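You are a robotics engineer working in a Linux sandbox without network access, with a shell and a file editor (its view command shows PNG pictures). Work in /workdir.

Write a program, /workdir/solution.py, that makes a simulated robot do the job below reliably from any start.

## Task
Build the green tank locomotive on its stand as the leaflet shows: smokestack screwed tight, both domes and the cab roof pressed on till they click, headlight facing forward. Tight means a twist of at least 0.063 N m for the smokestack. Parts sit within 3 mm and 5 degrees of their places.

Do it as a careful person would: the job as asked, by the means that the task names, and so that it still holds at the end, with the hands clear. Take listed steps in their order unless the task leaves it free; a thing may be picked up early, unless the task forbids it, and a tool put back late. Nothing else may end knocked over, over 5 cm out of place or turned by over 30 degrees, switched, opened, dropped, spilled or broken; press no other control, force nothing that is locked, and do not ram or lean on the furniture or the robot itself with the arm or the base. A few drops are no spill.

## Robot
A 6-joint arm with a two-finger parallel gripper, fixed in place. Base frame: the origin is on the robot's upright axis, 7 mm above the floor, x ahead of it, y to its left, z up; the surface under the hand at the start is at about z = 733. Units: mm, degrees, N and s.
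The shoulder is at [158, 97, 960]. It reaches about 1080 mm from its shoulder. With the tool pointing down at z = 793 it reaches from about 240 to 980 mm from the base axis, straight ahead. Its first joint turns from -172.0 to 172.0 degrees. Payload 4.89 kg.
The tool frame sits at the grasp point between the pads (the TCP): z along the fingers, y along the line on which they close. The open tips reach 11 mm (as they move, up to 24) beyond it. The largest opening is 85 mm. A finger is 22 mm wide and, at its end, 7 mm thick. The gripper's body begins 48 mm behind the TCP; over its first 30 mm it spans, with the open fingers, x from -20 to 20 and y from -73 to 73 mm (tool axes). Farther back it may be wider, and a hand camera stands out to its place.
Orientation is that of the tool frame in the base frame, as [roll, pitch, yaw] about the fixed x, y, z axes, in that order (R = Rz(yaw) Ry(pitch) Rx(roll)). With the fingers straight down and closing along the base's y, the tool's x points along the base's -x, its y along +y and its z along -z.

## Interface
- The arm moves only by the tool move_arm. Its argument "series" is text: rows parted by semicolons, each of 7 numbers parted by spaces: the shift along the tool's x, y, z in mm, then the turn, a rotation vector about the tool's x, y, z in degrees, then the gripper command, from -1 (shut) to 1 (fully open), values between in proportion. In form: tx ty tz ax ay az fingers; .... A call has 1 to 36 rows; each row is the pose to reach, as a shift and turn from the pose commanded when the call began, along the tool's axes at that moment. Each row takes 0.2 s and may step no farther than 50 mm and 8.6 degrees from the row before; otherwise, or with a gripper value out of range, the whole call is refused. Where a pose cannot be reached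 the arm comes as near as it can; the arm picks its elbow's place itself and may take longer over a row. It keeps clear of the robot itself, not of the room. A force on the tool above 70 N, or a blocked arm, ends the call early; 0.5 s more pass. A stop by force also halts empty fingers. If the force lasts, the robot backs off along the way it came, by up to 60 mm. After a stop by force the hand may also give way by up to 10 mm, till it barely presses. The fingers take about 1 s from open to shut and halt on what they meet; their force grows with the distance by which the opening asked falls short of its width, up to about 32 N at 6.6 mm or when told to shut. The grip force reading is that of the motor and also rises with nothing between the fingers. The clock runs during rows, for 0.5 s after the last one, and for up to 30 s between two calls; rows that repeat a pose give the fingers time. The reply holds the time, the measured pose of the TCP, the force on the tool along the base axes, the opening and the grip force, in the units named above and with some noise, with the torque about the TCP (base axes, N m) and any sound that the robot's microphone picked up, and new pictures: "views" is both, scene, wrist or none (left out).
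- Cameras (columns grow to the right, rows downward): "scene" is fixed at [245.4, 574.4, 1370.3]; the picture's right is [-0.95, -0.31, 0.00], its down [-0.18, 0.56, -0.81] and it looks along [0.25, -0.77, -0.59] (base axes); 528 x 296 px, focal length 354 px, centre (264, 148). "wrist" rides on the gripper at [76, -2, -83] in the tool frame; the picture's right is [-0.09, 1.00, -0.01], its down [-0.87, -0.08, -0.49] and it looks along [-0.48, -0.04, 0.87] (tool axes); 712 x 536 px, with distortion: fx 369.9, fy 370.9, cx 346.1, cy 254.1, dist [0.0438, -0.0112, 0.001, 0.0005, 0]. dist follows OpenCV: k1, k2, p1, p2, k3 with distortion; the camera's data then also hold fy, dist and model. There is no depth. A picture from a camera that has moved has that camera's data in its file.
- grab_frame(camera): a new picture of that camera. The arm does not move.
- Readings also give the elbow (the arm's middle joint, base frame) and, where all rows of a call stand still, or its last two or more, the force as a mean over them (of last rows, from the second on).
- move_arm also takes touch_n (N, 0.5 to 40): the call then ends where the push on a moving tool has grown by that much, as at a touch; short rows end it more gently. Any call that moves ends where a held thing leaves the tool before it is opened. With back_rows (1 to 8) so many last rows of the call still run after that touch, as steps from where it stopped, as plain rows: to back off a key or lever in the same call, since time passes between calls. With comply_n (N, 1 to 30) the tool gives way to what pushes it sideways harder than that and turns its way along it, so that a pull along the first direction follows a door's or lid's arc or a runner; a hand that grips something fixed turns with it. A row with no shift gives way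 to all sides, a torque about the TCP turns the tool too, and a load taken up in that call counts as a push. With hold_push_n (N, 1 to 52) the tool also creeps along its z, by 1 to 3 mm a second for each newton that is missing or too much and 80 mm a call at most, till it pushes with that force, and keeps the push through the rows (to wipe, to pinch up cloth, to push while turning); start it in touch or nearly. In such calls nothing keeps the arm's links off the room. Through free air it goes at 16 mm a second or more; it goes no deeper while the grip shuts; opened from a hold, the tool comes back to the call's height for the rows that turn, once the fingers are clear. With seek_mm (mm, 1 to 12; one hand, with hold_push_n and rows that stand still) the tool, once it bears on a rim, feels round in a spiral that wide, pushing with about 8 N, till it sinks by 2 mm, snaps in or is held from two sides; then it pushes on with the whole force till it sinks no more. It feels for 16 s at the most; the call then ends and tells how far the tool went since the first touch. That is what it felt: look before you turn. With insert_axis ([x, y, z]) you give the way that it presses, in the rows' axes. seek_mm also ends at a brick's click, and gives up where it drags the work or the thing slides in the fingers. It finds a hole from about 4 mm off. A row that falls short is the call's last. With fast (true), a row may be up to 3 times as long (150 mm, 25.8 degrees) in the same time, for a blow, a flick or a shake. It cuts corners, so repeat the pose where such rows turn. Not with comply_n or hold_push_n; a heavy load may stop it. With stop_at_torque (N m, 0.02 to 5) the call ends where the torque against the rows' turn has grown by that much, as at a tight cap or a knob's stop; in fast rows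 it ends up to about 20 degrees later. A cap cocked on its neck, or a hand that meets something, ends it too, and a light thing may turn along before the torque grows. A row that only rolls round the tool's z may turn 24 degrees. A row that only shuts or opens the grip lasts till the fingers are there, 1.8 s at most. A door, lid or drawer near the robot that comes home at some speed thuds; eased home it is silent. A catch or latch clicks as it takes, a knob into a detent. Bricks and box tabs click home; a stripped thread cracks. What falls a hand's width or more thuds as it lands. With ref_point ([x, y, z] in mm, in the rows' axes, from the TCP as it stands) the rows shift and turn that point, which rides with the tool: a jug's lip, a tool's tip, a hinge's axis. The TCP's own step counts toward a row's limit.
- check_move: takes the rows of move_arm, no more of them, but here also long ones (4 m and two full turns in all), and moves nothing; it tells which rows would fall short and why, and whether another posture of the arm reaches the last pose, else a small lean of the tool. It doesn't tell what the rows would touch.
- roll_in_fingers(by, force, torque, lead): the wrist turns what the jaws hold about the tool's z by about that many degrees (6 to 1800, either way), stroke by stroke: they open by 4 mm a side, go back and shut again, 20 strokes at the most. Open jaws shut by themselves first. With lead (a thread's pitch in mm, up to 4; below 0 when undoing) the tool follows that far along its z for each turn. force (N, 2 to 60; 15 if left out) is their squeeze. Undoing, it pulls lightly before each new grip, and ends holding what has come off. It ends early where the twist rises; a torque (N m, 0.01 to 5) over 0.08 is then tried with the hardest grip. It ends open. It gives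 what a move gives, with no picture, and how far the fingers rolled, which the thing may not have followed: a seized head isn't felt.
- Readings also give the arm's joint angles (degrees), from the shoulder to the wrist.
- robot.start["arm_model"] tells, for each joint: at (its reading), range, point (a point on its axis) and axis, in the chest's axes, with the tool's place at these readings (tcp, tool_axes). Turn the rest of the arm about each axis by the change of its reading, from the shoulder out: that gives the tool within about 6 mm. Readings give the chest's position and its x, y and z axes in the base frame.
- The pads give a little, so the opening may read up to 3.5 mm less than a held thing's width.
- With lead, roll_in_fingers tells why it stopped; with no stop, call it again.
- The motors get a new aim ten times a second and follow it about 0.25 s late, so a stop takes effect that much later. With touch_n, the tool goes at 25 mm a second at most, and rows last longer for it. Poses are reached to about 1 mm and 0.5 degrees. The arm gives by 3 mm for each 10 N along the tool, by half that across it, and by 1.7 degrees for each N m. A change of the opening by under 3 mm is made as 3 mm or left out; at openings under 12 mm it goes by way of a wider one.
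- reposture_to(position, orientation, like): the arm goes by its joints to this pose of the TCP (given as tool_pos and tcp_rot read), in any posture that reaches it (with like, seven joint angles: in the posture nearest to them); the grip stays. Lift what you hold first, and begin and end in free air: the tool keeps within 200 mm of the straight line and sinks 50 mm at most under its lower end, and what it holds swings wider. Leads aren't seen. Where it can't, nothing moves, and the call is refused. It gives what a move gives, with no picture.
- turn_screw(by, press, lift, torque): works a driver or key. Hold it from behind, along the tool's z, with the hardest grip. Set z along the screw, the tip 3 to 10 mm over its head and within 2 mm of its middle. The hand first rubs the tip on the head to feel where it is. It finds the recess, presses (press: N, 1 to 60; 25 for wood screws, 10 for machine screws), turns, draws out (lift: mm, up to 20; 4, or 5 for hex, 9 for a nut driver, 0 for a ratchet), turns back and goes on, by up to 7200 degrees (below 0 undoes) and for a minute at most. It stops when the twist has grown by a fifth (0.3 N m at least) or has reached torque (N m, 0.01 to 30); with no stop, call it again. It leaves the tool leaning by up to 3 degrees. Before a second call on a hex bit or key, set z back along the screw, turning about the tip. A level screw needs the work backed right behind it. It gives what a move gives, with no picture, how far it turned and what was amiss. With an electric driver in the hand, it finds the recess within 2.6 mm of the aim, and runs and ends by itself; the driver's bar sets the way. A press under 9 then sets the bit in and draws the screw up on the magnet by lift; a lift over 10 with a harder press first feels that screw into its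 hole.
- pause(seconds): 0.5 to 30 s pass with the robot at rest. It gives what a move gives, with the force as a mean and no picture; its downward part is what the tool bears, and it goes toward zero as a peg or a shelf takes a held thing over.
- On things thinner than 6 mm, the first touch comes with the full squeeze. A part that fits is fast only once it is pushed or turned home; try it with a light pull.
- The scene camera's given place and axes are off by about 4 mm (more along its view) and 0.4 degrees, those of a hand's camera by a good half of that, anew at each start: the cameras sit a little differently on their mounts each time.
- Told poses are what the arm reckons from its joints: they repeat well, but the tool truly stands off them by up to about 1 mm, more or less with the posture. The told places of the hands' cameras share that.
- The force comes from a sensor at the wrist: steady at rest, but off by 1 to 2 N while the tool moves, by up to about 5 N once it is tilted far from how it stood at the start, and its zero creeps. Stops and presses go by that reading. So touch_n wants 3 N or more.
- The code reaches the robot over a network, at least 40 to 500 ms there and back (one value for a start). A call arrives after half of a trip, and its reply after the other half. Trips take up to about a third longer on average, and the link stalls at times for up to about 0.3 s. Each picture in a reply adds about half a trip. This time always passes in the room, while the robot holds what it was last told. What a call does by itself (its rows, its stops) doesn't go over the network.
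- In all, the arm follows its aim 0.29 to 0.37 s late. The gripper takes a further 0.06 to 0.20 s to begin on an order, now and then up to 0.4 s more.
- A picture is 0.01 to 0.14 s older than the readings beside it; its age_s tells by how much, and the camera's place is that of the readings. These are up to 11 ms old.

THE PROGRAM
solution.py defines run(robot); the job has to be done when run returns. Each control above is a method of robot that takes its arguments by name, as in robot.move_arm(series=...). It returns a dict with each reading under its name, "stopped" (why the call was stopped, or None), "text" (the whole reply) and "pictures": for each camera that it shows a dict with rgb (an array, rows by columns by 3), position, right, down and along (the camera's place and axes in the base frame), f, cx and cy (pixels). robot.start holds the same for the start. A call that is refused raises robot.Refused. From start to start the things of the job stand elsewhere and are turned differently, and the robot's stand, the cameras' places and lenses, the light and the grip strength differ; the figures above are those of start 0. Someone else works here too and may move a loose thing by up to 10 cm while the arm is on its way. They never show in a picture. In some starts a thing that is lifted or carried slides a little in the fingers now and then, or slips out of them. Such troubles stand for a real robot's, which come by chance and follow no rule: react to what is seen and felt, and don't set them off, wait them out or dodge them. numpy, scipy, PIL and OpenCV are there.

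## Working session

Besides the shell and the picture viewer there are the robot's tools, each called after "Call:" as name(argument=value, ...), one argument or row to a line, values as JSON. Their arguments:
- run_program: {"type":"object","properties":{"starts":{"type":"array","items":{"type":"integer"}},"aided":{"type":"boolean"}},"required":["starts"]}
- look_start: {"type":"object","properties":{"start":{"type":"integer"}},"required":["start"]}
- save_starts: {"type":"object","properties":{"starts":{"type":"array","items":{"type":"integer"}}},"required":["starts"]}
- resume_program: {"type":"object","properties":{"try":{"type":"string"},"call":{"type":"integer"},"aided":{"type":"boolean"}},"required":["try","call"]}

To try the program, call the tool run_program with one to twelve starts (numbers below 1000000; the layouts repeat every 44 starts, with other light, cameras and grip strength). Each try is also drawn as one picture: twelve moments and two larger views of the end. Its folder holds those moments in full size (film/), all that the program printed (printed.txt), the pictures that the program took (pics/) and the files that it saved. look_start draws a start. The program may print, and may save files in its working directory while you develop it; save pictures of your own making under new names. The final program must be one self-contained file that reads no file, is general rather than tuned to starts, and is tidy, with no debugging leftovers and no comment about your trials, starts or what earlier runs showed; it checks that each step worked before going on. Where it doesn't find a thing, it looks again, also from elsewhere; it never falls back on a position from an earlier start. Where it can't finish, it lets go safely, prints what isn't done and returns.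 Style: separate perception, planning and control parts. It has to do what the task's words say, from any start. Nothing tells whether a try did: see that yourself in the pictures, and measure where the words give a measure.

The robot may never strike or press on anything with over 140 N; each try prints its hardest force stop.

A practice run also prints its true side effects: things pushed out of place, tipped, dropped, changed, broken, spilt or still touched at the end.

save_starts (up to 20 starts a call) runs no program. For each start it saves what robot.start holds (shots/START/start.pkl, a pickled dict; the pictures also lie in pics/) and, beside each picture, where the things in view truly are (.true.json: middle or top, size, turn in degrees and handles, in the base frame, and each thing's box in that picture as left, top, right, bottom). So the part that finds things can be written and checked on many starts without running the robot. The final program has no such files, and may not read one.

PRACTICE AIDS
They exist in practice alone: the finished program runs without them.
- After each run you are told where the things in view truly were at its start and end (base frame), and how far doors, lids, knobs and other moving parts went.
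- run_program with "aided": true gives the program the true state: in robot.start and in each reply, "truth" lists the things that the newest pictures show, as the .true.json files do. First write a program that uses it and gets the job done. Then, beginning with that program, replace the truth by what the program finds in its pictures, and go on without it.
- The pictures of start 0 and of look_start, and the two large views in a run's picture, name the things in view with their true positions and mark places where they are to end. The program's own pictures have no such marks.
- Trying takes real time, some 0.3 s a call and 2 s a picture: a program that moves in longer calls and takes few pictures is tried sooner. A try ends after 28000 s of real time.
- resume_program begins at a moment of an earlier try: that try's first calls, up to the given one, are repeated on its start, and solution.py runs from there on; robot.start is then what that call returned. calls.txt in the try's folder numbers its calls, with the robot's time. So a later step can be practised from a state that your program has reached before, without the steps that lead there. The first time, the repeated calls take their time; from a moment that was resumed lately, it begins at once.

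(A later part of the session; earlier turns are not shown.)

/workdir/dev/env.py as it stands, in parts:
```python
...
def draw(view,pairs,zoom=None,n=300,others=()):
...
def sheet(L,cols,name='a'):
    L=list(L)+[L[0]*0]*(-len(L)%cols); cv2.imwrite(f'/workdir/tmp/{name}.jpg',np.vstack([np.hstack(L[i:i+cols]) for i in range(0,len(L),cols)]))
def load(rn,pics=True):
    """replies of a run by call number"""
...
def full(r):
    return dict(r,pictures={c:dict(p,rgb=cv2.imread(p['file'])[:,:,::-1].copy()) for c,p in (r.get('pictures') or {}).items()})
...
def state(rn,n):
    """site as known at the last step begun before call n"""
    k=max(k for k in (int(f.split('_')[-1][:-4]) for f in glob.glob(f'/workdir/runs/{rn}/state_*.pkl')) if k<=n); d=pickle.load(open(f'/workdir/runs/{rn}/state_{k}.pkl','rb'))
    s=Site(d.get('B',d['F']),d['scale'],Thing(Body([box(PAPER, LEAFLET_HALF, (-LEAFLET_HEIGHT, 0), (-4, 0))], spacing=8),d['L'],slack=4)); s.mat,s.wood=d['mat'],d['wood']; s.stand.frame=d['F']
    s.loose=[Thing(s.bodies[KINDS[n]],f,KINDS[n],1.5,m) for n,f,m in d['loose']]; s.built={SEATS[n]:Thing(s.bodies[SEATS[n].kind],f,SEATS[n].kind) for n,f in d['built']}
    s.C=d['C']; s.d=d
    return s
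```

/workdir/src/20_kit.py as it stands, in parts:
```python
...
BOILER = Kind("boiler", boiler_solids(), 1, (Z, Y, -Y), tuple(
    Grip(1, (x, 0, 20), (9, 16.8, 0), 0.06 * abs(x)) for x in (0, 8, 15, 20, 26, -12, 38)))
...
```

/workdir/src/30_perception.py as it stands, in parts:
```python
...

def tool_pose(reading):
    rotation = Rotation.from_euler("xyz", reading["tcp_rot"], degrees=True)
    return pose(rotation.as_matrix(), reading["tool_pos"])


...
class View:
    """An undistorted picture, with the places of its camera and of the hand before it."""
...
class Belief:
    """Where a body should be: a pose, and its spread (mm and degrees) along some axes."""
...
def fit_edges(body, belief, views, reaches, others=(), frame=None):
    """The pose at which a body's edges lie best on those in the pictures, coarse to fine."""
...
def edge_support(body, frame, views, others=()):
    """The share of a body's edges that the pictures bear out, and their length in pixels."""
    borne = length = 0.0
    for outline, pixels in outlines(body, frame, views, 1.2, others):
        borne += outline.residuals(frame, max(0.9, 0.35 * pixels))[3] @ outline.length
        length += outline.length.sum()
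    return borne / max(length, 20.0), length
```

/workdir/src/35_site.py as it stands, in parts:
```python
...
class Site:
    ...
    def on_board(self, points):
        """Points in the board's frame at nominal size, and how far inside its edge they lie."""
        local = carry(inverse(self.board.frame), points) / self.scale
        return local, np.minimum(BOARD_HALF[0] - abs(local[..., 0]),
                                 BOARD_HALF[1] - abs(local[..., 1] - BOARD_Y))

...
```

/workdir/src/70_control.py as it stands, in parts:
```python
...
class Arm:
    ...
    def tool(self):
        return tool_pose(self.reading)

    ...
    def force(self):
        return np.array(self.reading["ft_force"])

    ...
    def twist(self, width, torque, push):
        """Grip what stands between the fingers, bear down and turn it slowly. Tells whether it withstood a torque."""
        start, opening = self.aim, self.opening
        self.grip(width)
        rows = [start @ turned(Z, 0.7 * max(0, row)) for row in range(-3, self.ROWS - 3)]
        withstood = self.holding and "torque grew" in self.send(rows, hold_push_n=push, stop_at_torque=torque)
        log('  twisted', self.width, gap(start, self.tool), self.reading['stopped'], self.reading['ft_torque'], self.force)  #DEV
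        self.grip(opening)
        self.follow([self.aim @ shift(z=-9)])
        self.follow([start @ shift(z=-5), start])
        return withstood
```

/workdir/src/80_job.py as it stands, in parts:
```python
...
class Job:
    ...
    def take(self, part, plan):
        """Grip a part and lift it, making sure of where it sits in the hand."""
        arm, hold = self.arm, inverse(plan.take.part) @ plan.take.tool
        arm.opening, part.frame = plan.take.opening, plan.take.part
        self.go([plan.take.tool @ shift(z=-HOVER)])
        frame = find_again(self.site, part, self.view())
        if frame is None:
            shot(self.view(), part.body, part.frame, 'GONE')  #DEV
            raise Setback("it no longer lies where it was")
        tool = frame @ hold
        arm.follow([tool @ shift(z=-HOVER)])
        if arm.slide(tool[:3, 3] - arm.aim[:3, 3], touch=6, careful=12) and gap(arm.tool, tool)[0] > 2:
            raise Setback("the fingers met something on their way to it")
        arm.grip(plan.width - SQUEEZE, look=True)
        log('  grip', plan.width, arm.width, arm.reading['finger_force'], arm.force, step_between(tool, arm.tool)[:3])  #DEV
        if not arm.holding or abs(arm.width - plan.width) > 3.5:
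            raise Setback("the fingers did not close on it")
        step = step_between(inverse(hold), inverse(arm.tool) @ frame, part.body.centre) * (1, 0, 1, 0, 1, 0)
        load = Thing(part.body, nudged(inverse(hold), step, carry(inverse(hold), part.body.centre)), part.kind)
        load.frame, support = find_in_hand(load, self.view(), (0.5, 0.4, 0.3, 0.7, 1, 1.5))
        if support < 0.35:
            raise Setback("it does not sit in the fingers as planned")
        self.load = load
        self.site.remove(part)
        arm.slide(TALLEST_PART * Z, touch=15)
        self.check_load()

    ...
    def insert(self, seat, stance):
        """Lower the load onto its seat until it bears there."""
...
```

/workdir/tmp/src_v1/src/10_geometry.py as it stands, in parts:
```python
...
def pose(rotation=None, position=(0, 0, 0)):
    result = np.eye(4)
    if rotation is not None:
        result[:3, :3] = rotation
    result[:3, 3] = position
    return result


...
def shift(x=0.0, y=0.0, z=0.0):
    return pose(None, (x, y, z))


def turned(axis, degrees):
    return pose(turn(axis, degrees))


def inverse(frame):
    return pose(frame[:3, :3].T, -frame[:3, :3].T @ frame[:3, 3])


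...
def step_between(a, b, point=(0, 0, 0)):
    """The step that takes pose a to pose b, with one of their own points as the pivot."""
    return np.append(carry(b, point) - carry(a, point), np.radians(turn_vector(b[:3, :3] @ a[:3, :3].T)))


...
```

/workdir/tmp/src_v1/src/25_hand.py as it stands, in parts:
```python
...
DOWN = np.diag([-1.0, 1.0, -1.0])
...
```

View /workdir/tmp/a.jpg

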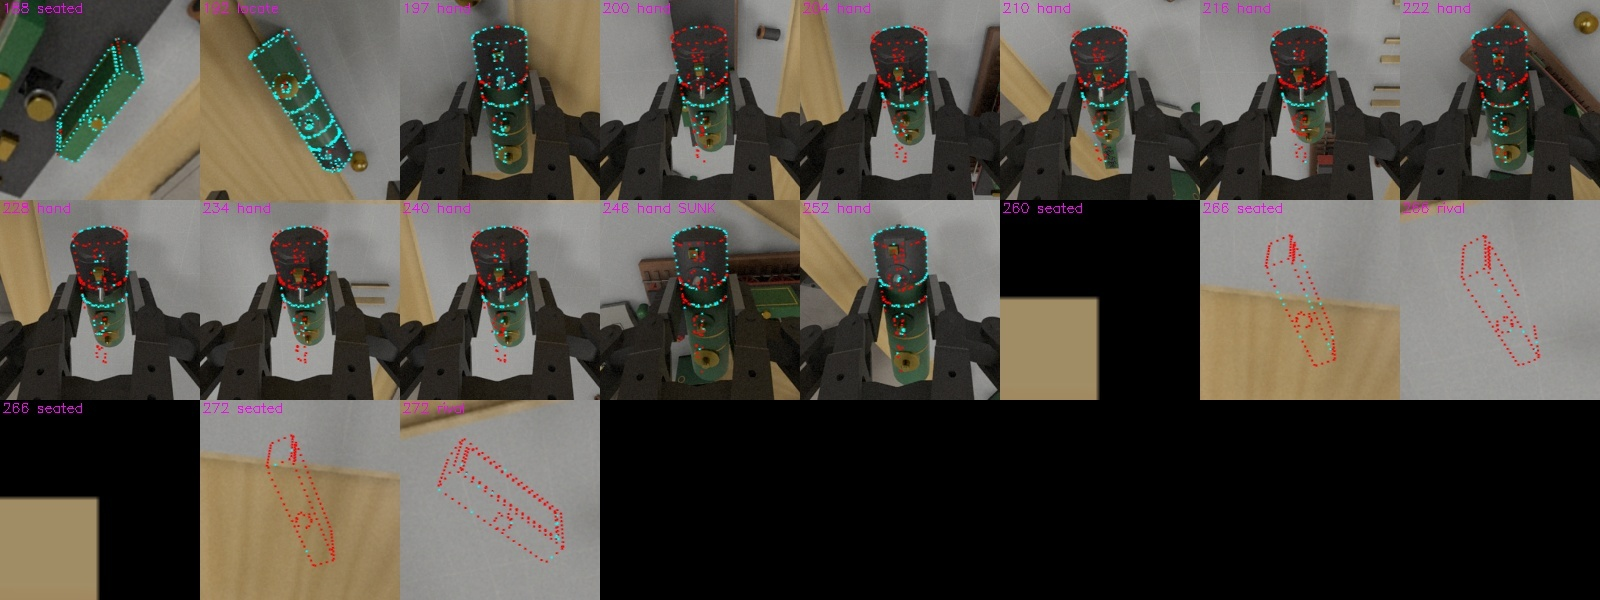

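```bash
cd /workdir && sed -n '/^def edge_score/,$p' src/30_perception.py; cat > tmp/q.py <<'E'
import sys; sys.path.insert(0,'dev')
from env import *
rn='028_start17'; R=load(rn); s=state(rn,190)
for n in range(195,224):
    r=R[n]
    if 'tool_pos' in r: print(n,r['time_s'],s.on_board(np.array(r['tool_pos']))[0].round(),r['ft_force'],r['ft_torque'],r['width'],r['finger_force'],r.get('heard'),str(r['stopped'])[:50])
body=s.bodies[BOILER]; H=inverse(pose(DOWN,(19.01,0,39.09))); out=[]
for n in (197,200,210):
  v=View(full(R[n]),correction=s.C); best=[]
  for a in range(-45,46,3):
    P=shift(19,0,19); F=v.tool@H@P@turned(Y,a)@inverse(P); F=fit_edges(body,Belief(F,(1,.5,1,1,2,1),v.tool[:3,:3]),[v],(2,1.2,.8)); best.append((edge_support(body,F,[v])[0],a,F))
  b=max(best,key=lambda b:b[0]); print(n,b[:2],step_between(v.tool@H,b[2],np.array((19,0,19)))); out.append(draw(v,[(body,b[2])],(body,b[2])))
sheet(out,3)
E
python tmp/q.py; for f in runs/02[1258]*/log.txt; do grep -A4 "^boiler 0" $f | grep -E "plan|grip" | awk '/plan/{printf "%s ",$(NF-2)} /grip/{printf "%s %s %s | ",$2,$3,$4}'; done
```

```text
def edge_score(body, frame, views, reach, others=()):
    """A function that tells, for poses within reach of a frame, the share of a body's edges that lie on edges."""
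    tables = []
    for outline, pixels in outlines(body, frame, views, reach, others):
        steps = np.arange(-40, 41) * pixels / 36
        nearness = np.exp(-0.5 * ((steps[:, None, None] - outline.offsets) / max(1.0, pixels / 16)) ** 2)
        tables.append((outline, 36 / pixels, (nearness * outline.strength).max(axis=2)))

    def score(frames):
        borne, length = np.zeros(len(frames)), 1.0
        for outline, fineness, support in tables:
            view = outline.view
            moved = view.project(carry(inverse(view.camera) @ frames, outline.points)) - outline.pixels
            rows = np.clip(np.round((moved * outline.normals).sum(axis=2) * fineness), -40, 40).astype(int) + 40
            borne += np.take_along_axis(support, rows, 0) @ outline.length
            length += outline.length.sum()
        return borne / length

    return score


def best_pose(body, belief, score, rounds, count):
    """The pose near a belief that scores best, and its score."""
    centre, spread = carry(belief.frame, body.centre), np.array(belief.spread)

    def moved(trials):
        return poses(centre + trials[:, :3], trials[:, 3:]) @ shift(*-centre) @ belief.frame

    best, value = climb(lambda t: score(moved(t)) - 0.004 * ((t / spread) ** 2).sum(axis=1), spread, rounds, count)
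    return moved(best[None])[0], value


def sideways_shift(body, frame, view, reach):
    """The shift across the line of sight, within reach, that puts most of a body's edges on edges."""
    across = swing(Z, carry(frame, body.centre) - view.camera[:3, 3])
    shifts = grid(*[np.linspace(-reach, reach, 25)] * 2, 0).reshape(-1, 3) @ across.T
    return shifts[edge_score(body, frame, [view], reach)(poses(shifts, 0 * shifts) @ frame).argmax()]


def edge_support(body, frame, views, others=()):
    """The share of a body's edges that the pictures bear out, and their length in pixels."""
    borne = length = 0.0
    for outline, pixels in outlines(body, frame, views, 1.2, others):
        borne += outline.residuals(frame, max(0.9, 0.35 * pixels))[3] @ outline.length
        length += outline.length.sum()
    return borne / max(length, 20.0), length
195 535.2 [-257.  -96.   85.] [-0.5, -0.6, 1.5] [0.1, -0.07, -0.03] 48.1 0.0 None None
196 539.7 [-256.  -95.   41.] [-0.1, -1.1, 0.3] [0.18, -0.02, -0.01] 48.1 0.1 None None
197 541.8 [-256.  -95.   41.] [-0.3, -0.3, 0.8] [0.06, -0.01, -0.02] 32.8 50.7 None None
198 545.7 [-257.  -96.   93.] [0.6, 0.2, -4.5] [0.04, 0.05, -0.04] 32.8 51.0 None None
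200 551.7 [ 47.   1. 132.] [0.1, 0.0, 0.3] [-0.08, 0.09, -0.03] 32.8 50.5 None None
201 553.7 [ 47.   0. 132.] [0.2, 0.3, 0.2] [-0.09, 0.09, -0.03] 32.8 49.9 None None
202 557.0 [ 47.   0. 176.] [-0.3, 0.0, -4.3] [0.07, -0.08, -0.05] 32.8 50.9 None None
204 560.0 [ 95. 122.  95.] [0.1, -0.5, -2.8] [0.15, -0.03, -0.02] 32.8 50.7 None None
205 561.7 [ 95. 122.  95.] [0.1, -0.9, -2.8] [0.21, -0.02, -0.03] 32.8 50.6 None None
206 564.1 [ 96. 122.  70.] [-0.2, 0.1, -3.2] [0.02, 0.01, -0.05] 32.8 50.3 None stopped in row 8: the force on the tool changed by
207 565.7 [ 96. 122.  70.] [0.1, -0.2, -3.4] [0.04, 0.03, -0.03] 32.8 50.3 None None
208 569.0 [ 96. 121. 114.] [0.0, -0.5, -4.3] [0.14, -0.04, -0.04] 32.8 50.3 None None
210 572.8 [-131.  111.   95.] [0.2, 0.8, -3.2] [-0.06, -0.02, -0.03] 32.8 50.5 None None
211 574.4 [-131.  112.   95.] [0.1, 0.3, -3.4] [0.01, -0.04, -0.03] 32.8 51.0 None None
212 576.8 [-131.  111.   71.] [0.0, 0.0, -3.4] [0.06, -0.06, -0.03] 32.8 50.1 None stopped in row 8: the force on the tool changed by
213 578.3 [-131.  111.   71.] [0.0, 0.2, -3.2] [0.03, -0.07, -0.03] 32.8 50.4 None None
214 581.5 [-131.  111.  115.] [-0.5, -0.3, -4.0] [0.07, -0.14, -0.04] 32.8 50.6 None None
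216 587.2 [230.  47.  95.] [-0.2, -0.6, -3.0] [0.15, -0.07, -0.01] 32.8 50.4 None None
217 588.9 [230.  47.  95.] [-0.3, -0.3, -3.2] [0.12, -0.08, -0.03] 32.8 50.6 None None
218 591.3 [231.  47.  72.] [0.7, -0.6, -3.6] [0.15, 0.07, -0.04] 32.8 50.3 None stopped in row 7: the force on the tool changed by
219 592.8 [231.  47.  72.] [0.6, -0.4, -3.7] [0.14, 0.04, -0.03] 32.8 50.6 None None
220 596.0 [230.  48. 116.] [-0.1, -0.2, -4.3] [0.1, -0.05, -0.05] 32.8 49.9 None None
222 602.5 [-176.    6.   95.] [0.3, -0.5, -0.5] [-0.01, 0.07, -0.02] 32.8 50.1 None None
223 604.1 [-177.    6.   95.] [0.9, -0.7, 0.6] [-0.09, 0.11, 0.0] 32.8 50.2 None None
197 (np.float64(0.2626911532621986), 0) [ 0.71  0.43  0.67  0.02 -0.03 -0.  ]
200 (np.float64(0.3592959538450944), 45) [ 0.74  0.63 -0.99  0.67 -0.46  0.01]
210 (np.float64(0.2978781472379031), 27) [-0.12  0.23 -0.56  0.25 -0.41  0.01]
18.69 31.4 30.7 73.6 | 18.6 31.25 30.4 86.3 | 14.62 32.74 32.4 31.0 | 14.86 33.29 32.8 70.5 | 14.49 32.46 32.0 27.5 | 14.38 32.21 31.7 80.3 | 18.76 31.51 30.8 55.0 | 0. 31.97 31.3 67.7 | 10.25 33.21 32.5 42.3 | 14.3 32.03 31.3 91.9 | 14.99 33.58 32.8 64.6 | 18.84 31.65 31.4 55.4 | 18.51 31.1 30.4 48.0 | 18.77 31.54 30.8 55.0 | 18.8 31.58 30.7 32.9 | 19.01 31.94 32.8 50.7 | 18.85 31.67 30.7 55.0 | 0. 31.18 30.5 49.2 | 14.66 32.85 31.8 37.9 | 14.65 32.81 32.1 88.5 | 18.97 31.87 31.1 73.7 | 18.66 31.35 30.8 45.9 | 14.33 32.11 31.2 77.2 | 
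```

```bash
cd /workdir && ls && ls src dev && wc -l src/*.py
```

```text
dev
pics
runs
shots
solution.py
src
start0
tmp
dev:
build.py
bundle.py
collect.py
collect2.py
ed.py
env.py
exp_replay.py
exp_roll.py
findboard.py
lib0.py
loc.py
ortho.py
perc_old.py
pics.py
record.py
rep.py
shapes_p.py
slid.py
stuck.py
t1.py
t10.py
t11.py
t12.py
t13.py
t14.py
t15.py
t16.py
t17.py
t18.py
t2.py
t3.py
t4.py
t5.py
t6.py
t7.py
t8.py
t9.py
view0.py

src:
00_head.py
10_geometry.py
20_kit.py
25_hand.py
30_perception.py
35_site.py
40_parts.py
45_tracking.py
50_kinematics.py
55_planning.py
70_control.py
80_job.py
    13 src/00_head.py
   225 src/10_geometry.py
   227 src/20_kit.py
    33 src/25_hand.py
   253 src/30_perception.py
   271 src/35_site.py
   258 src/40_parts.py
   157 src/45_tracking.py
    78 src/50_kinematics.py
   287 src/55_planning.py
   145 src/70_control.py
   436 src/80_job.py
  2383 total
```

```bash
cd /workdir && cat src/80_job.py
```

```text
# ======================================================================================
# Control: the job, step by step
# ======================================================================================

HOVER = 42.0            # mm between the hand and a part when it takes its last look
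SQUEEZE = 8.0           # mm by which the fingers are told to close on a part
PLACING_LEAN = 25.0     # degrees that the hand may lean when it puts a part on the model
TIGHT = 0.12            # N m, well above the 0.063 that the smokestack needs
STEADYING_PUSH = 12.0   # N that keep the stand from turning along
THREAD_LEAD = 0.8       # mm for each turn
HARDEST_PRESS = 54.0    # N
CLICK = "snap", "click"
EASILY_KNOCKED = TANK, BUNKER, HEADLIGHT
ATTEMPTS, FASTENINGS, REPAIRS = 10, 3, 8


class Job:
    """Builds the locomotive, checking each step and starting it anew where it didn't work."""

    def __init__(self, robot):
        self.robot = robot
        self.planner = Planner(robot.start)
        self.arm = Arm(robot, self.planner.kinematics)
        self.correction = np.eye(4)
        self.site = self.bearing = None
        self.load = None        # what the hand holds, in the tool's frame
        self.trail = None       # where the part in question was last known to be
        self.fastened = set()

    # ---------------------------------------------------------------- moving and looking

    def view(self):
        return View(self.arm.reading, correction=self.correction)

    def go(self, tools, look=True):
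        """Move to the first of some poses that a free way leads to, and tell which."""
        arm = self.arm
        for tool in itertools.islice(tools, 8):
            for way in itertools.islice(self.planner.routes(arm.aim, tool, max(arm.width, arm.opening), self.load), 3):
                if arm.can_follow(way):
                    arm.follow(way, 1.0 if self.load is None else 0.6, look)
                    return tool
        raise Setback("the arm has no free way")

    def look_at(self, point, distance, swerve=0.0, slant=5.0, margin=150.0):
        self.arm.opening = FULL_OPENING
        self.go(self.planner.viewpoints(point, distance, self.bearing + swerve, slant, margin))
        return self.view()

    def survey(self, board, rows=(95, -75), swerve=0.0):
        """Views of the whole board and its surroundings."""
        return [self.look_at(carry(board, (x * (-1) ** k, y, 0)), 310, swerve)
                for k, y in enumerate(rows) for x in (330, 110, -110, -330)]

    def explore(self):
        """Find the board, the stand and the leaflet, calibrate the hand's camera, and list the parts."""
        views = [View(self.robot.start, camera) for camera in ("scene", "wrist")]
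        for attempt in range(4):
            try:
                return self.measure_site(views, swerve=(0, 20, -20, 40)[attempt])
            except Setback as setback:
                log('SETBACK explore', setback)  #DEV
                self.back_off()
                self.planner.site, self.planner.floor = None, NOMINAL_SURFACE + 70
                views += self.look_round(attempt)
        raise Setback("the stand was not found")

    def look_round(self, attempt):
        """Views from high up in other directions."""
        high = pose(self.arm.tool[:3, :3], (*self.robot.start["tool_pos"][:2], NOMINAL_SURFACE + 380))
        views = []
        for angle in (-60, 0, 60):
            with contextlib.suppress(Setback):
                self.go([pose(turn(Z, angle + 20 * attempt) @ DOWN, high[:3, 3])])
                views.append(self.view())
        return views

    def measure_site(self, views, swerve):
        planner, board = self.planner, find_board(views)
        if board is None:
            raise Setback("the board was not found")
        self.bearing = heading(-board[:3, 1])
        survey = self.survey(board, swerve=swerve)
        views += survey
        board, scale = fit_board(board, survey)
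        stand, leaflet = find_stand(board, scale, survey), find_leaflet(board, scale, survey)
        if stand is None or leaflet is None:
            raise Setback("the stand or the leaflet was not found")
        planner.site, planner.floor = Site(stand, scale, leaflet), stand[2, 3] + TALLEST_PART + 5
        close = [self.look_at(carry(stand, (x, 0, 35)), *look) for x, *look in (
            (0, 170, 90, 43), (50, 140, 0, 48), (0, 200, 0, 0), (-50, 140, 0, 48), (0, 170, -90, 43), (0, 190, 180, 10))]
        stand, scale, correction, support = calibrate(stand, scale, close + survey)
        log('calibrated', scale, correction[:3, 3], support)  #DEV
        if support < 0.35:
            raise Setback("the stand could not be measured")
        for view in survey:
            view.camera = view.told @ correction
        self.correction, self.site = correction, Site(stand, scale, leaflet)
        planner.site, planner.floor = self.site, self.site.table
        look_over(self.site, survey, self.site.board.centre, (470, 290))
        log('found', [(t.kind.name, round(float(t.merit), 2)) for t in self.site.loose])  #DEV

    # ---------------------------------------------------------------- finding a part

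    def candidates(self, kind):
        return sorted((thing for thing in self.site.loose if thing.kind is kind), key=lambda thing: -thing.merit)

    def hunt(self, kind):
        """Look for a part round where it was last, then everywhere."""
        site, trail, self.trail = self.site, self.trail, None
        board = site.board.frame @ shift(y=BOARD_Y * site.scale)
        if trail is not None:
            centre = np.append(trail[:2], board[2, 3])
            look_over(site, [self.look_at(centre, 290, swerve, 12) for swerve in (-50, 50)], centre, (150, 150))
        for rows, swerve, half in (((110, -90), 25, (490, 310)), ((230, 0, -150), -25, (560, 400))):
            if not self.candidates(kind):
                look_over(site, self.survey(board, rows, swerve), board[:3, 3], half)
        if trail is not None: log('  hunted', [(t.kind.name, round(float(t.merit), 2)) for t in site.loose])  #DEV

    def locate(self, kind, attempt):
        """A part of this kind, measured from close by together with its neighbours."""
        self.site.least_merit = LEAST_MERIT * max(0.65, 1 - 0.07 * attempt)
        self.hunt(kind)
        choices = self.candidates(kind)
        if not choices:
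            raise Setback("it was not found")
        known = choices[attempt // 3 % len(choices)]
        self.trail, twist = known.centre, (0, 25, -25)[attempt % 3]
        views = [self.look_at(known.centre, 160 + 0.6 * known.body.radius, swerve + twist, 26, known.body.radius)
                 for swerve in (65, -65)]
        look_over(self.site, views, known.centre, (known.body.radius + 45,) * 2, known)
        for part in self.candidates(kind):
            if np.linalg.norm(part.centre - known.centre) < 25:
                log(' located', part.merit, self.site.on_board(part.centre)[0], part.frame[2, :3]); shot(views[0], part.body, part.frame, 'locate')  #DEV
                return part
        raise Setback("it no longer lies where it was")

    # ---------------------------------------------------------------- handling a part

    def take(self, part, plan):
        """Grip a part and lift it, making sure of where it sits in the hand."""
        arm, hold = self.arm, inverse(plan.take.part) @ plan.take.tool
        arm.opening, part.frame = plan.take.opening, plan.take.part
        self.go([plan.take.tool @ shift(z=-HOVER)])
        frame = find_again(self.site, part, self.view())
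        if frame is None:
            shot(self.view(), part.body, part.frame, 'GONE')  #DEV
            raise Setback("it no longer lies where it was")
        tool = frame @ hold
        arm.follow([tool @ shift(z=-HOVER)])
        if arm.slide(tool[:3, 3] - arm.aim[:3, 3], touch=6, careful=12) and gap(arm.tool, tool)[0] > 2:
            raise Setback("the fingers met something on their way to it")
        arm.grip(plan.width - SQUEEZE, look=True)
        log('  grip', plan.width, arm.width, arm.reading['finger_force'], arm.force, step_between(tool, arm.tool)[:3])  #DEV
        if not arm.holding or abs(arm.width - plan.width) > 3.5:
            raise Setback("the fingers did not close on it")
        step = step_between(inverse(hold), inverse(arm.tool) @ frame, part.body.centre) * (1, 0, 1, 0, 1, 0)
        load = Thing(part.body, nudged(inverse(hold), step, carry(inverse(hold), part.body.centre)), part.kind)
        load.frame, support = find_in_hand(load, self.view(), (0.5, 0.4, 0.3, 0.7, 1, 1.5))
        if support < 0.35:
            raise Setback("it does not sit in the fingers as planned")
        self.load = load
        self.site.remove(part)
        arm.slide(TALLEST_PART * Z, touch=15)
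        self.check_load()

    def check_load(self):
        if not self.arm.holding:
            raise Setback("it slipped out of the fingers")

    def hover(self, goal, height):
        """Carry the load to above a goal and see how it sits in the hand there."""
        self.go([shift(z=height) @ goal @ inverse(self.load.frame)])
        self.check_load()
        view = self.view()
        self.load.frame, support = find_in_hand(self.load, view, (0.15, 0.15, 0.15, 0.3, 0.3, 0.3))
        return view, support

    def let_go(self, opening):
        self.arm.grip(opening)
        self.trail = self.load = None
        self.arm.slide(-HOVER * self.arm.aim[:3, 2], touch=15)

    def set_down(self, stance):
        """Put the load down on the board."""
        arm, load = self.arm, self.load
        self.hover(stance.part, TALLEST_PART)
        tool = stance.part @ inverse(load.frame)
        arm.follow([shift(z=TALLEST_PART) @ tool], pace=0.5)
        arm.sink(tool[2, 3] - 8, touch=4, careful=20)
        log('  set down', arm.tool[2, 3] - tool[2, 3])  #DEV
        self.check_load()
        self.site.loose.append(Thing(load.body, stance.part, load.kind, slack=1.5, merit=1.0))
        if arm.tool[2, 3] > tool[2, 3] + 10:
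            raise Setback("something lies where it was to be put down")
        self.let_go(stance.opening)

    def insert(self, seat, stance):
        """Lower the load onto its seat until it bears there."""
        arm, site, catches = self.arm, self.site, []
        for _ in range(3):
            view, support = self.hover(stance.part, seat.depth + 8)
            goal = find_host(site, seat, self.load, view) @ inverse(site.host(seat).frame) @ stance.part
            tool = shift(z=seat.proud) @ goal @ inverse(self.load.frame)
            if support < 0.35 or self.planner.hand_gaps(tool, stance.opening, site.model).min() < -0.5:
                raise Setback("it has shifted in the fingers")
            arm.follow([shift(z=seat.depth + 5) @ tool], pace=0.5)
            if self.lower(tool, catches):
                site.put(seat)
                return self.let_go(stance.opening)
            arm.slide(Z * (tool[2, 3] + seat.depth + 10 - arm.aim[2, 3]), touch=25)
        raise Setback("it would not go on")

    def lower(self, tool, catches):
        """Go down to a pose by touch, trying a little aside wherever the load catches. Tells whether it got there."""
        arm, home = self.arm, tool[:3, 3]
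        arm.sounds.clear()
        arm.sink(home[2] - 4, touch=4)
        for _ in range(7):
            catch = arm.tool[:3, 3] - home
            log('  lowered', catch @ self.site.stand.frame[:3, :3], arm.force, arm.sounds[-1])  #DEV
            self.check_load()
            if catch[2] < 1.6 or arm.heard(*CLICK):
                return True
            catches.append(catch)
            arm.hop(home + likeliest_spot(catches))
            if not arm.sink(home[2] + catch[2] - 2.2, touch=3.5) or arm.tool[2, 3] < home[2] + catch[2] - 1:
                arm.sink(home[2] - 4, touch=4)
        arm.sink(home[2] - 4, touch=8)
        log('  pushed', (arm.tool[:3, 3] - home) @ self.site.stand.frame[:3, :3], arm.force, arm.sounds[-1])  #DEV
        return arm.tool[2, 3] < home[2] + 2.5 or arm.heard(*CLICK)

    # ---------------------------------------------------------------- fastening

    def press(self, part):
        """Press on a part with the shut fingertips until it clicks."""
        arm, top = self.arm, carry(part.frame, Z * part.body.high[2])
        if arm.heard(*CLICK):
            return
        arm.grip(0)
        self.go(self.planner.above(top + Z * (tip_reach(0) + 8), 0, arm.tool), look=False)
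        if arm.slide(-13 * Z, touch=4, careful=13):
            for _ in range(10):
                missing = HARDEST_PRESS - arm.force[2]
                if missing < 2 or arm.heard(*CLICK):
                    break
                arm.slide(-Z * np.clip(missing / 3, 1.2, 4), touch=30, careful=4)
            log('  pressed', arm.force, arm.heard('snap'), arm.tool[2, 3] - top[2] - tip_reach(0))  #DEV
        arm.send([shift(z=z) @ arm.aim for z in (5, 10, 15, 20, 30, 40, 50, 50)])
        if not arm.heard(*CLICK):
            raise Setback("it was not heard to click")

    def screw(self, part):
        """Spin a part down its thread with a light grip, until it withstands a slow, firm twist."""
        arm, width = self.arm, 2 * part.body.high[1]
        point = carry(part.frame, Z * (0.35 * part.body.high[2] + tip_reach(width)))
        arm.opening = width + 12
        tool = shift(z=-30) @ self.go(self.planner.above(point + 30 * Z, arm.opening, arm.tool))
        tool[:2, 3] = fit_built(self.site, part, [self.view()])[0][:2, 3]
        arm.follow([shift(z=20) @ tool])
        if arm.sink(tool[2, 3], touch=6, careful=0):
            raise Setback("the fingers met something on their way to it")
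        for force in (5, 5, 5, 6, 7, 8, 9, 9):
            arm.roll(480, force, torque=0.008 * force, lead=THREAD_LEAD)
            log('  rolled', arm.reading['stopped'], arm.reading['fingers rolled'], arm.tool[:3, 3] - tool[:3, 3], arm.sounds[-1])  #DEV
            tight = arm.twist(width - SQUEEZE, TIGHT, STEADYING_PUSH) and not arm.heard("crack")
            if tight or arm.heard("crack"):
                break
        arm.slide(HOVER * Z, touch=15)
        if not tight:
            raise Setback("it did not come tight")

    def fasten(self, seat):
        part = self.site.built[seat]
        (self.screw if seat.fastening == "thread" else self.press)(part)
        part.frame = self.site.place(seat)
        self.fastened.add(seat)

    # ---------------------------------------------------------------- checking

    def close_views(self, part):
        views = []
        for swerve in (-100, 0, 100):
            with contextlib.suppress(Setback):
                views.append(self.look_at(part.centre, 150 + 0.5 * part.body.radius, swerve, 30, part.body.radius))
        return views or [self.look_at(part.centre, 220)]

    def front_views(self, part):
        backward = heading(-part.frame[:3, 0]) - self.bearing
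        return [self.look_at(part.centre, 150, backward + swerve, 48, part.body.radius) for swerve in (-35, 10)]

    def review(self, seats):
        """Measure the model's place anew and check some of its parts, and all that are easily knocked off."""
        site = self.site
        views = [self.look_at(carry(site.stand.frame, 55 * Z), 190, swerve, 33) for swerve in (58, -58)]
        site.move_model(find_model(site, views))
        for seat, part in list(site.built.items()):
            if (not site.carries(seat) and (seat in seats or seat.kind in EASILY_KNOCKED)
                    and seat_support(site, seat, views) < SEATED):
                reassess(site, seat, self.close_views(part))
                if seat not in site.built:
                    self.trail = part.centre

    # ---------------------------------------------------------------- the steps

    @contextlib.contextmanager
    def trying(self, stance):
        """Have the planner remember a stance that led to a setback."""
        try:
            yield
        except Setback:
            self.planner.failures.append(stance.tool)
            raise

    def put_on(self, seat, attempt):
        """Bring a part to its seat, by way of an open spot if it has to be held differently."""
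        arm, planner, site = self.arm, self.planner, self.site
        for _ in range(5):
            part = self.locate(seat.kind, attempt)
            direct = planner.transfer(part, site.place(seat) @ alike(seat.kind), arm.tool, PLACING_LEAN)
            plan = direct or planner.regrasp(part, arm.tool)
            if plan is None:
                part, plan = planner.clear_round(part, arm.tool)
            if plan is None:
                raise Setback("the hand cannot get at it")
            log(' plan' if direct else ' regrasp', plan.width, plan.take.cost, plan.leave.cost, plan.take.opening, plan.leave.opening, (inverse(plan.take.part) @ plan.take.tool)[:3, 2:].T.ravel())  #DEV
            with self.trying(plan.take):
                self.take(part, plan)
            with self.trying(plan.leave):
                if direct:
                    return self.insert(seat, plan.leave)
                self.set_down(plan.leave)
        raise Setback("it could not be turned the right way up")

    def undo_after(self, seat):
        """Take off the parts of later steps that come off freely, to make room and to keep the leaflet's order."""
        site = self.site
        for other in [other for other in reversed(site.built) if other.step > seat.step and other not in self.fastened]:
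            part = site.built[other]
            if not site.carries(other) and (plan := self.planner.regrasp(part, self.arm.tool)):
                log(' undo', other.name)  #DEV
                self.take(part, plan)
                self.set_down(plan.leave)

    def back_off(self):
        """After a setback: get clear of the work, with nothing in the hand."""
        arm = self.arm
        arm.rest(3)
        if self.load is not None and not arm.holding:
            self.trail, self.load = carry(arm.tool, self.load.centre), None
        if self.load is None and arm.holding:
            arm.grip(arm.width + 8)
        if self.planner.room(arm.tool, arm.width, self.load).min() < 15:
            arm.slide(HOVER * (-arm.tool[:3, 2] if self.load is None else Z), touch=30)
        if self.load is not None:
            stance = self.planner.way_out(self.load, arm.width, arm.tool)
            if stance is None:
                raise Setback("there is no room to put it down")
            self.set_down(stance)

    def recover(self, seat):
        """After a setback: see how things stand. A part that was lost over its seat may have dropped into it."""
        site = self.site
        carried = self.load is not None and self.load.kind is seat.kind
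        self.back_off()
        self.review([seat])
        if (carried and seat not in site.built and self.trail is not None
                and np.linalg.norm((self.trail - site.place(seat)[:3, 3])[:2]) < 25):
            site.put(seat)
            reassess(site, seat, self.close_views(site.built[seat]), felt=False)

    def build(self, seat):
        """One part of the leaflet's steps, from finding it to fastening it."""
        site, reason, fastenings = self.site, None, 0
        for attempt in range(ATTEMPTS):
            log(seat.name, attempt, 'call', self.robot.n, self.arm.reading['time_s'])  #DEV
            try:
                if reason:
                    self.recover(seat)
                if seat not in site.built:
                    self.fastened.discard(seat)
                    self.undo_after(seat)
                    self.put_on(seat, attempt)
                    self.review([seat])
                if seat in site.built and seat.kind is HEADLIGHT:
                    check_heading(site, seat, self.front_views(site.built[seat]))
                if seat in site.built and seat.fastening and seat not in self.fastened and fastenings < FASTENINGS:
                    fastenings += 1
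                    self.fasten(seat)
                    self.review([seat])
                if seat in site.built:
                    return
                raise Setback("it was not seen in its place")
            except Setback as setback:
                log('SETBACK', setback)  #DEV
                reason = setback
        raise Setback(f"the {seat.name} could not be put on: {reason}")

    def assemble(self):
        """Always see to the first part that isn't in its place, and look the whole model over at the end."""
        for _ in range(len(LEAFLET) + REPAIRS):
            self.build(self.missing[0])
            if not self.missing:
                self.review([seat for seat in LEAFLET if seat.host])
            if not self.missing:
                return

    @property
    def missing(self):
        return [seat for seat in LEAFLET if self.site is None or seat not in self.site.built]

    def withdraw(self):
        for _ in range(3):
            with contextlib.suppress(Setback):
                self.back_off()
                if self.site:
                    self.look_at(carry(self.site.stand.frame, (0, 0, 60)), 330, 0, 42)
                return

    def run(self):
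        faults = []
        try:
            self.explore()
            self.assemble()
        except Setback as setback:
            faults.append(str(setback))
        self.withdraw()
        faults += [f"the {seat.name} is not fastened" for seat in LEAFLET
                   if seat.fastening and seat not in self.fastened and seat not in self.missing]
        if self.missing:
            faults.append("still to be put on: " + ", ".join(seat.name for seat in self.missing))
        print("Not done: " + "; ".join(faults) + "." if faults else "The locomotive is built.")


def run(robot):
    Job(robot).run()
```

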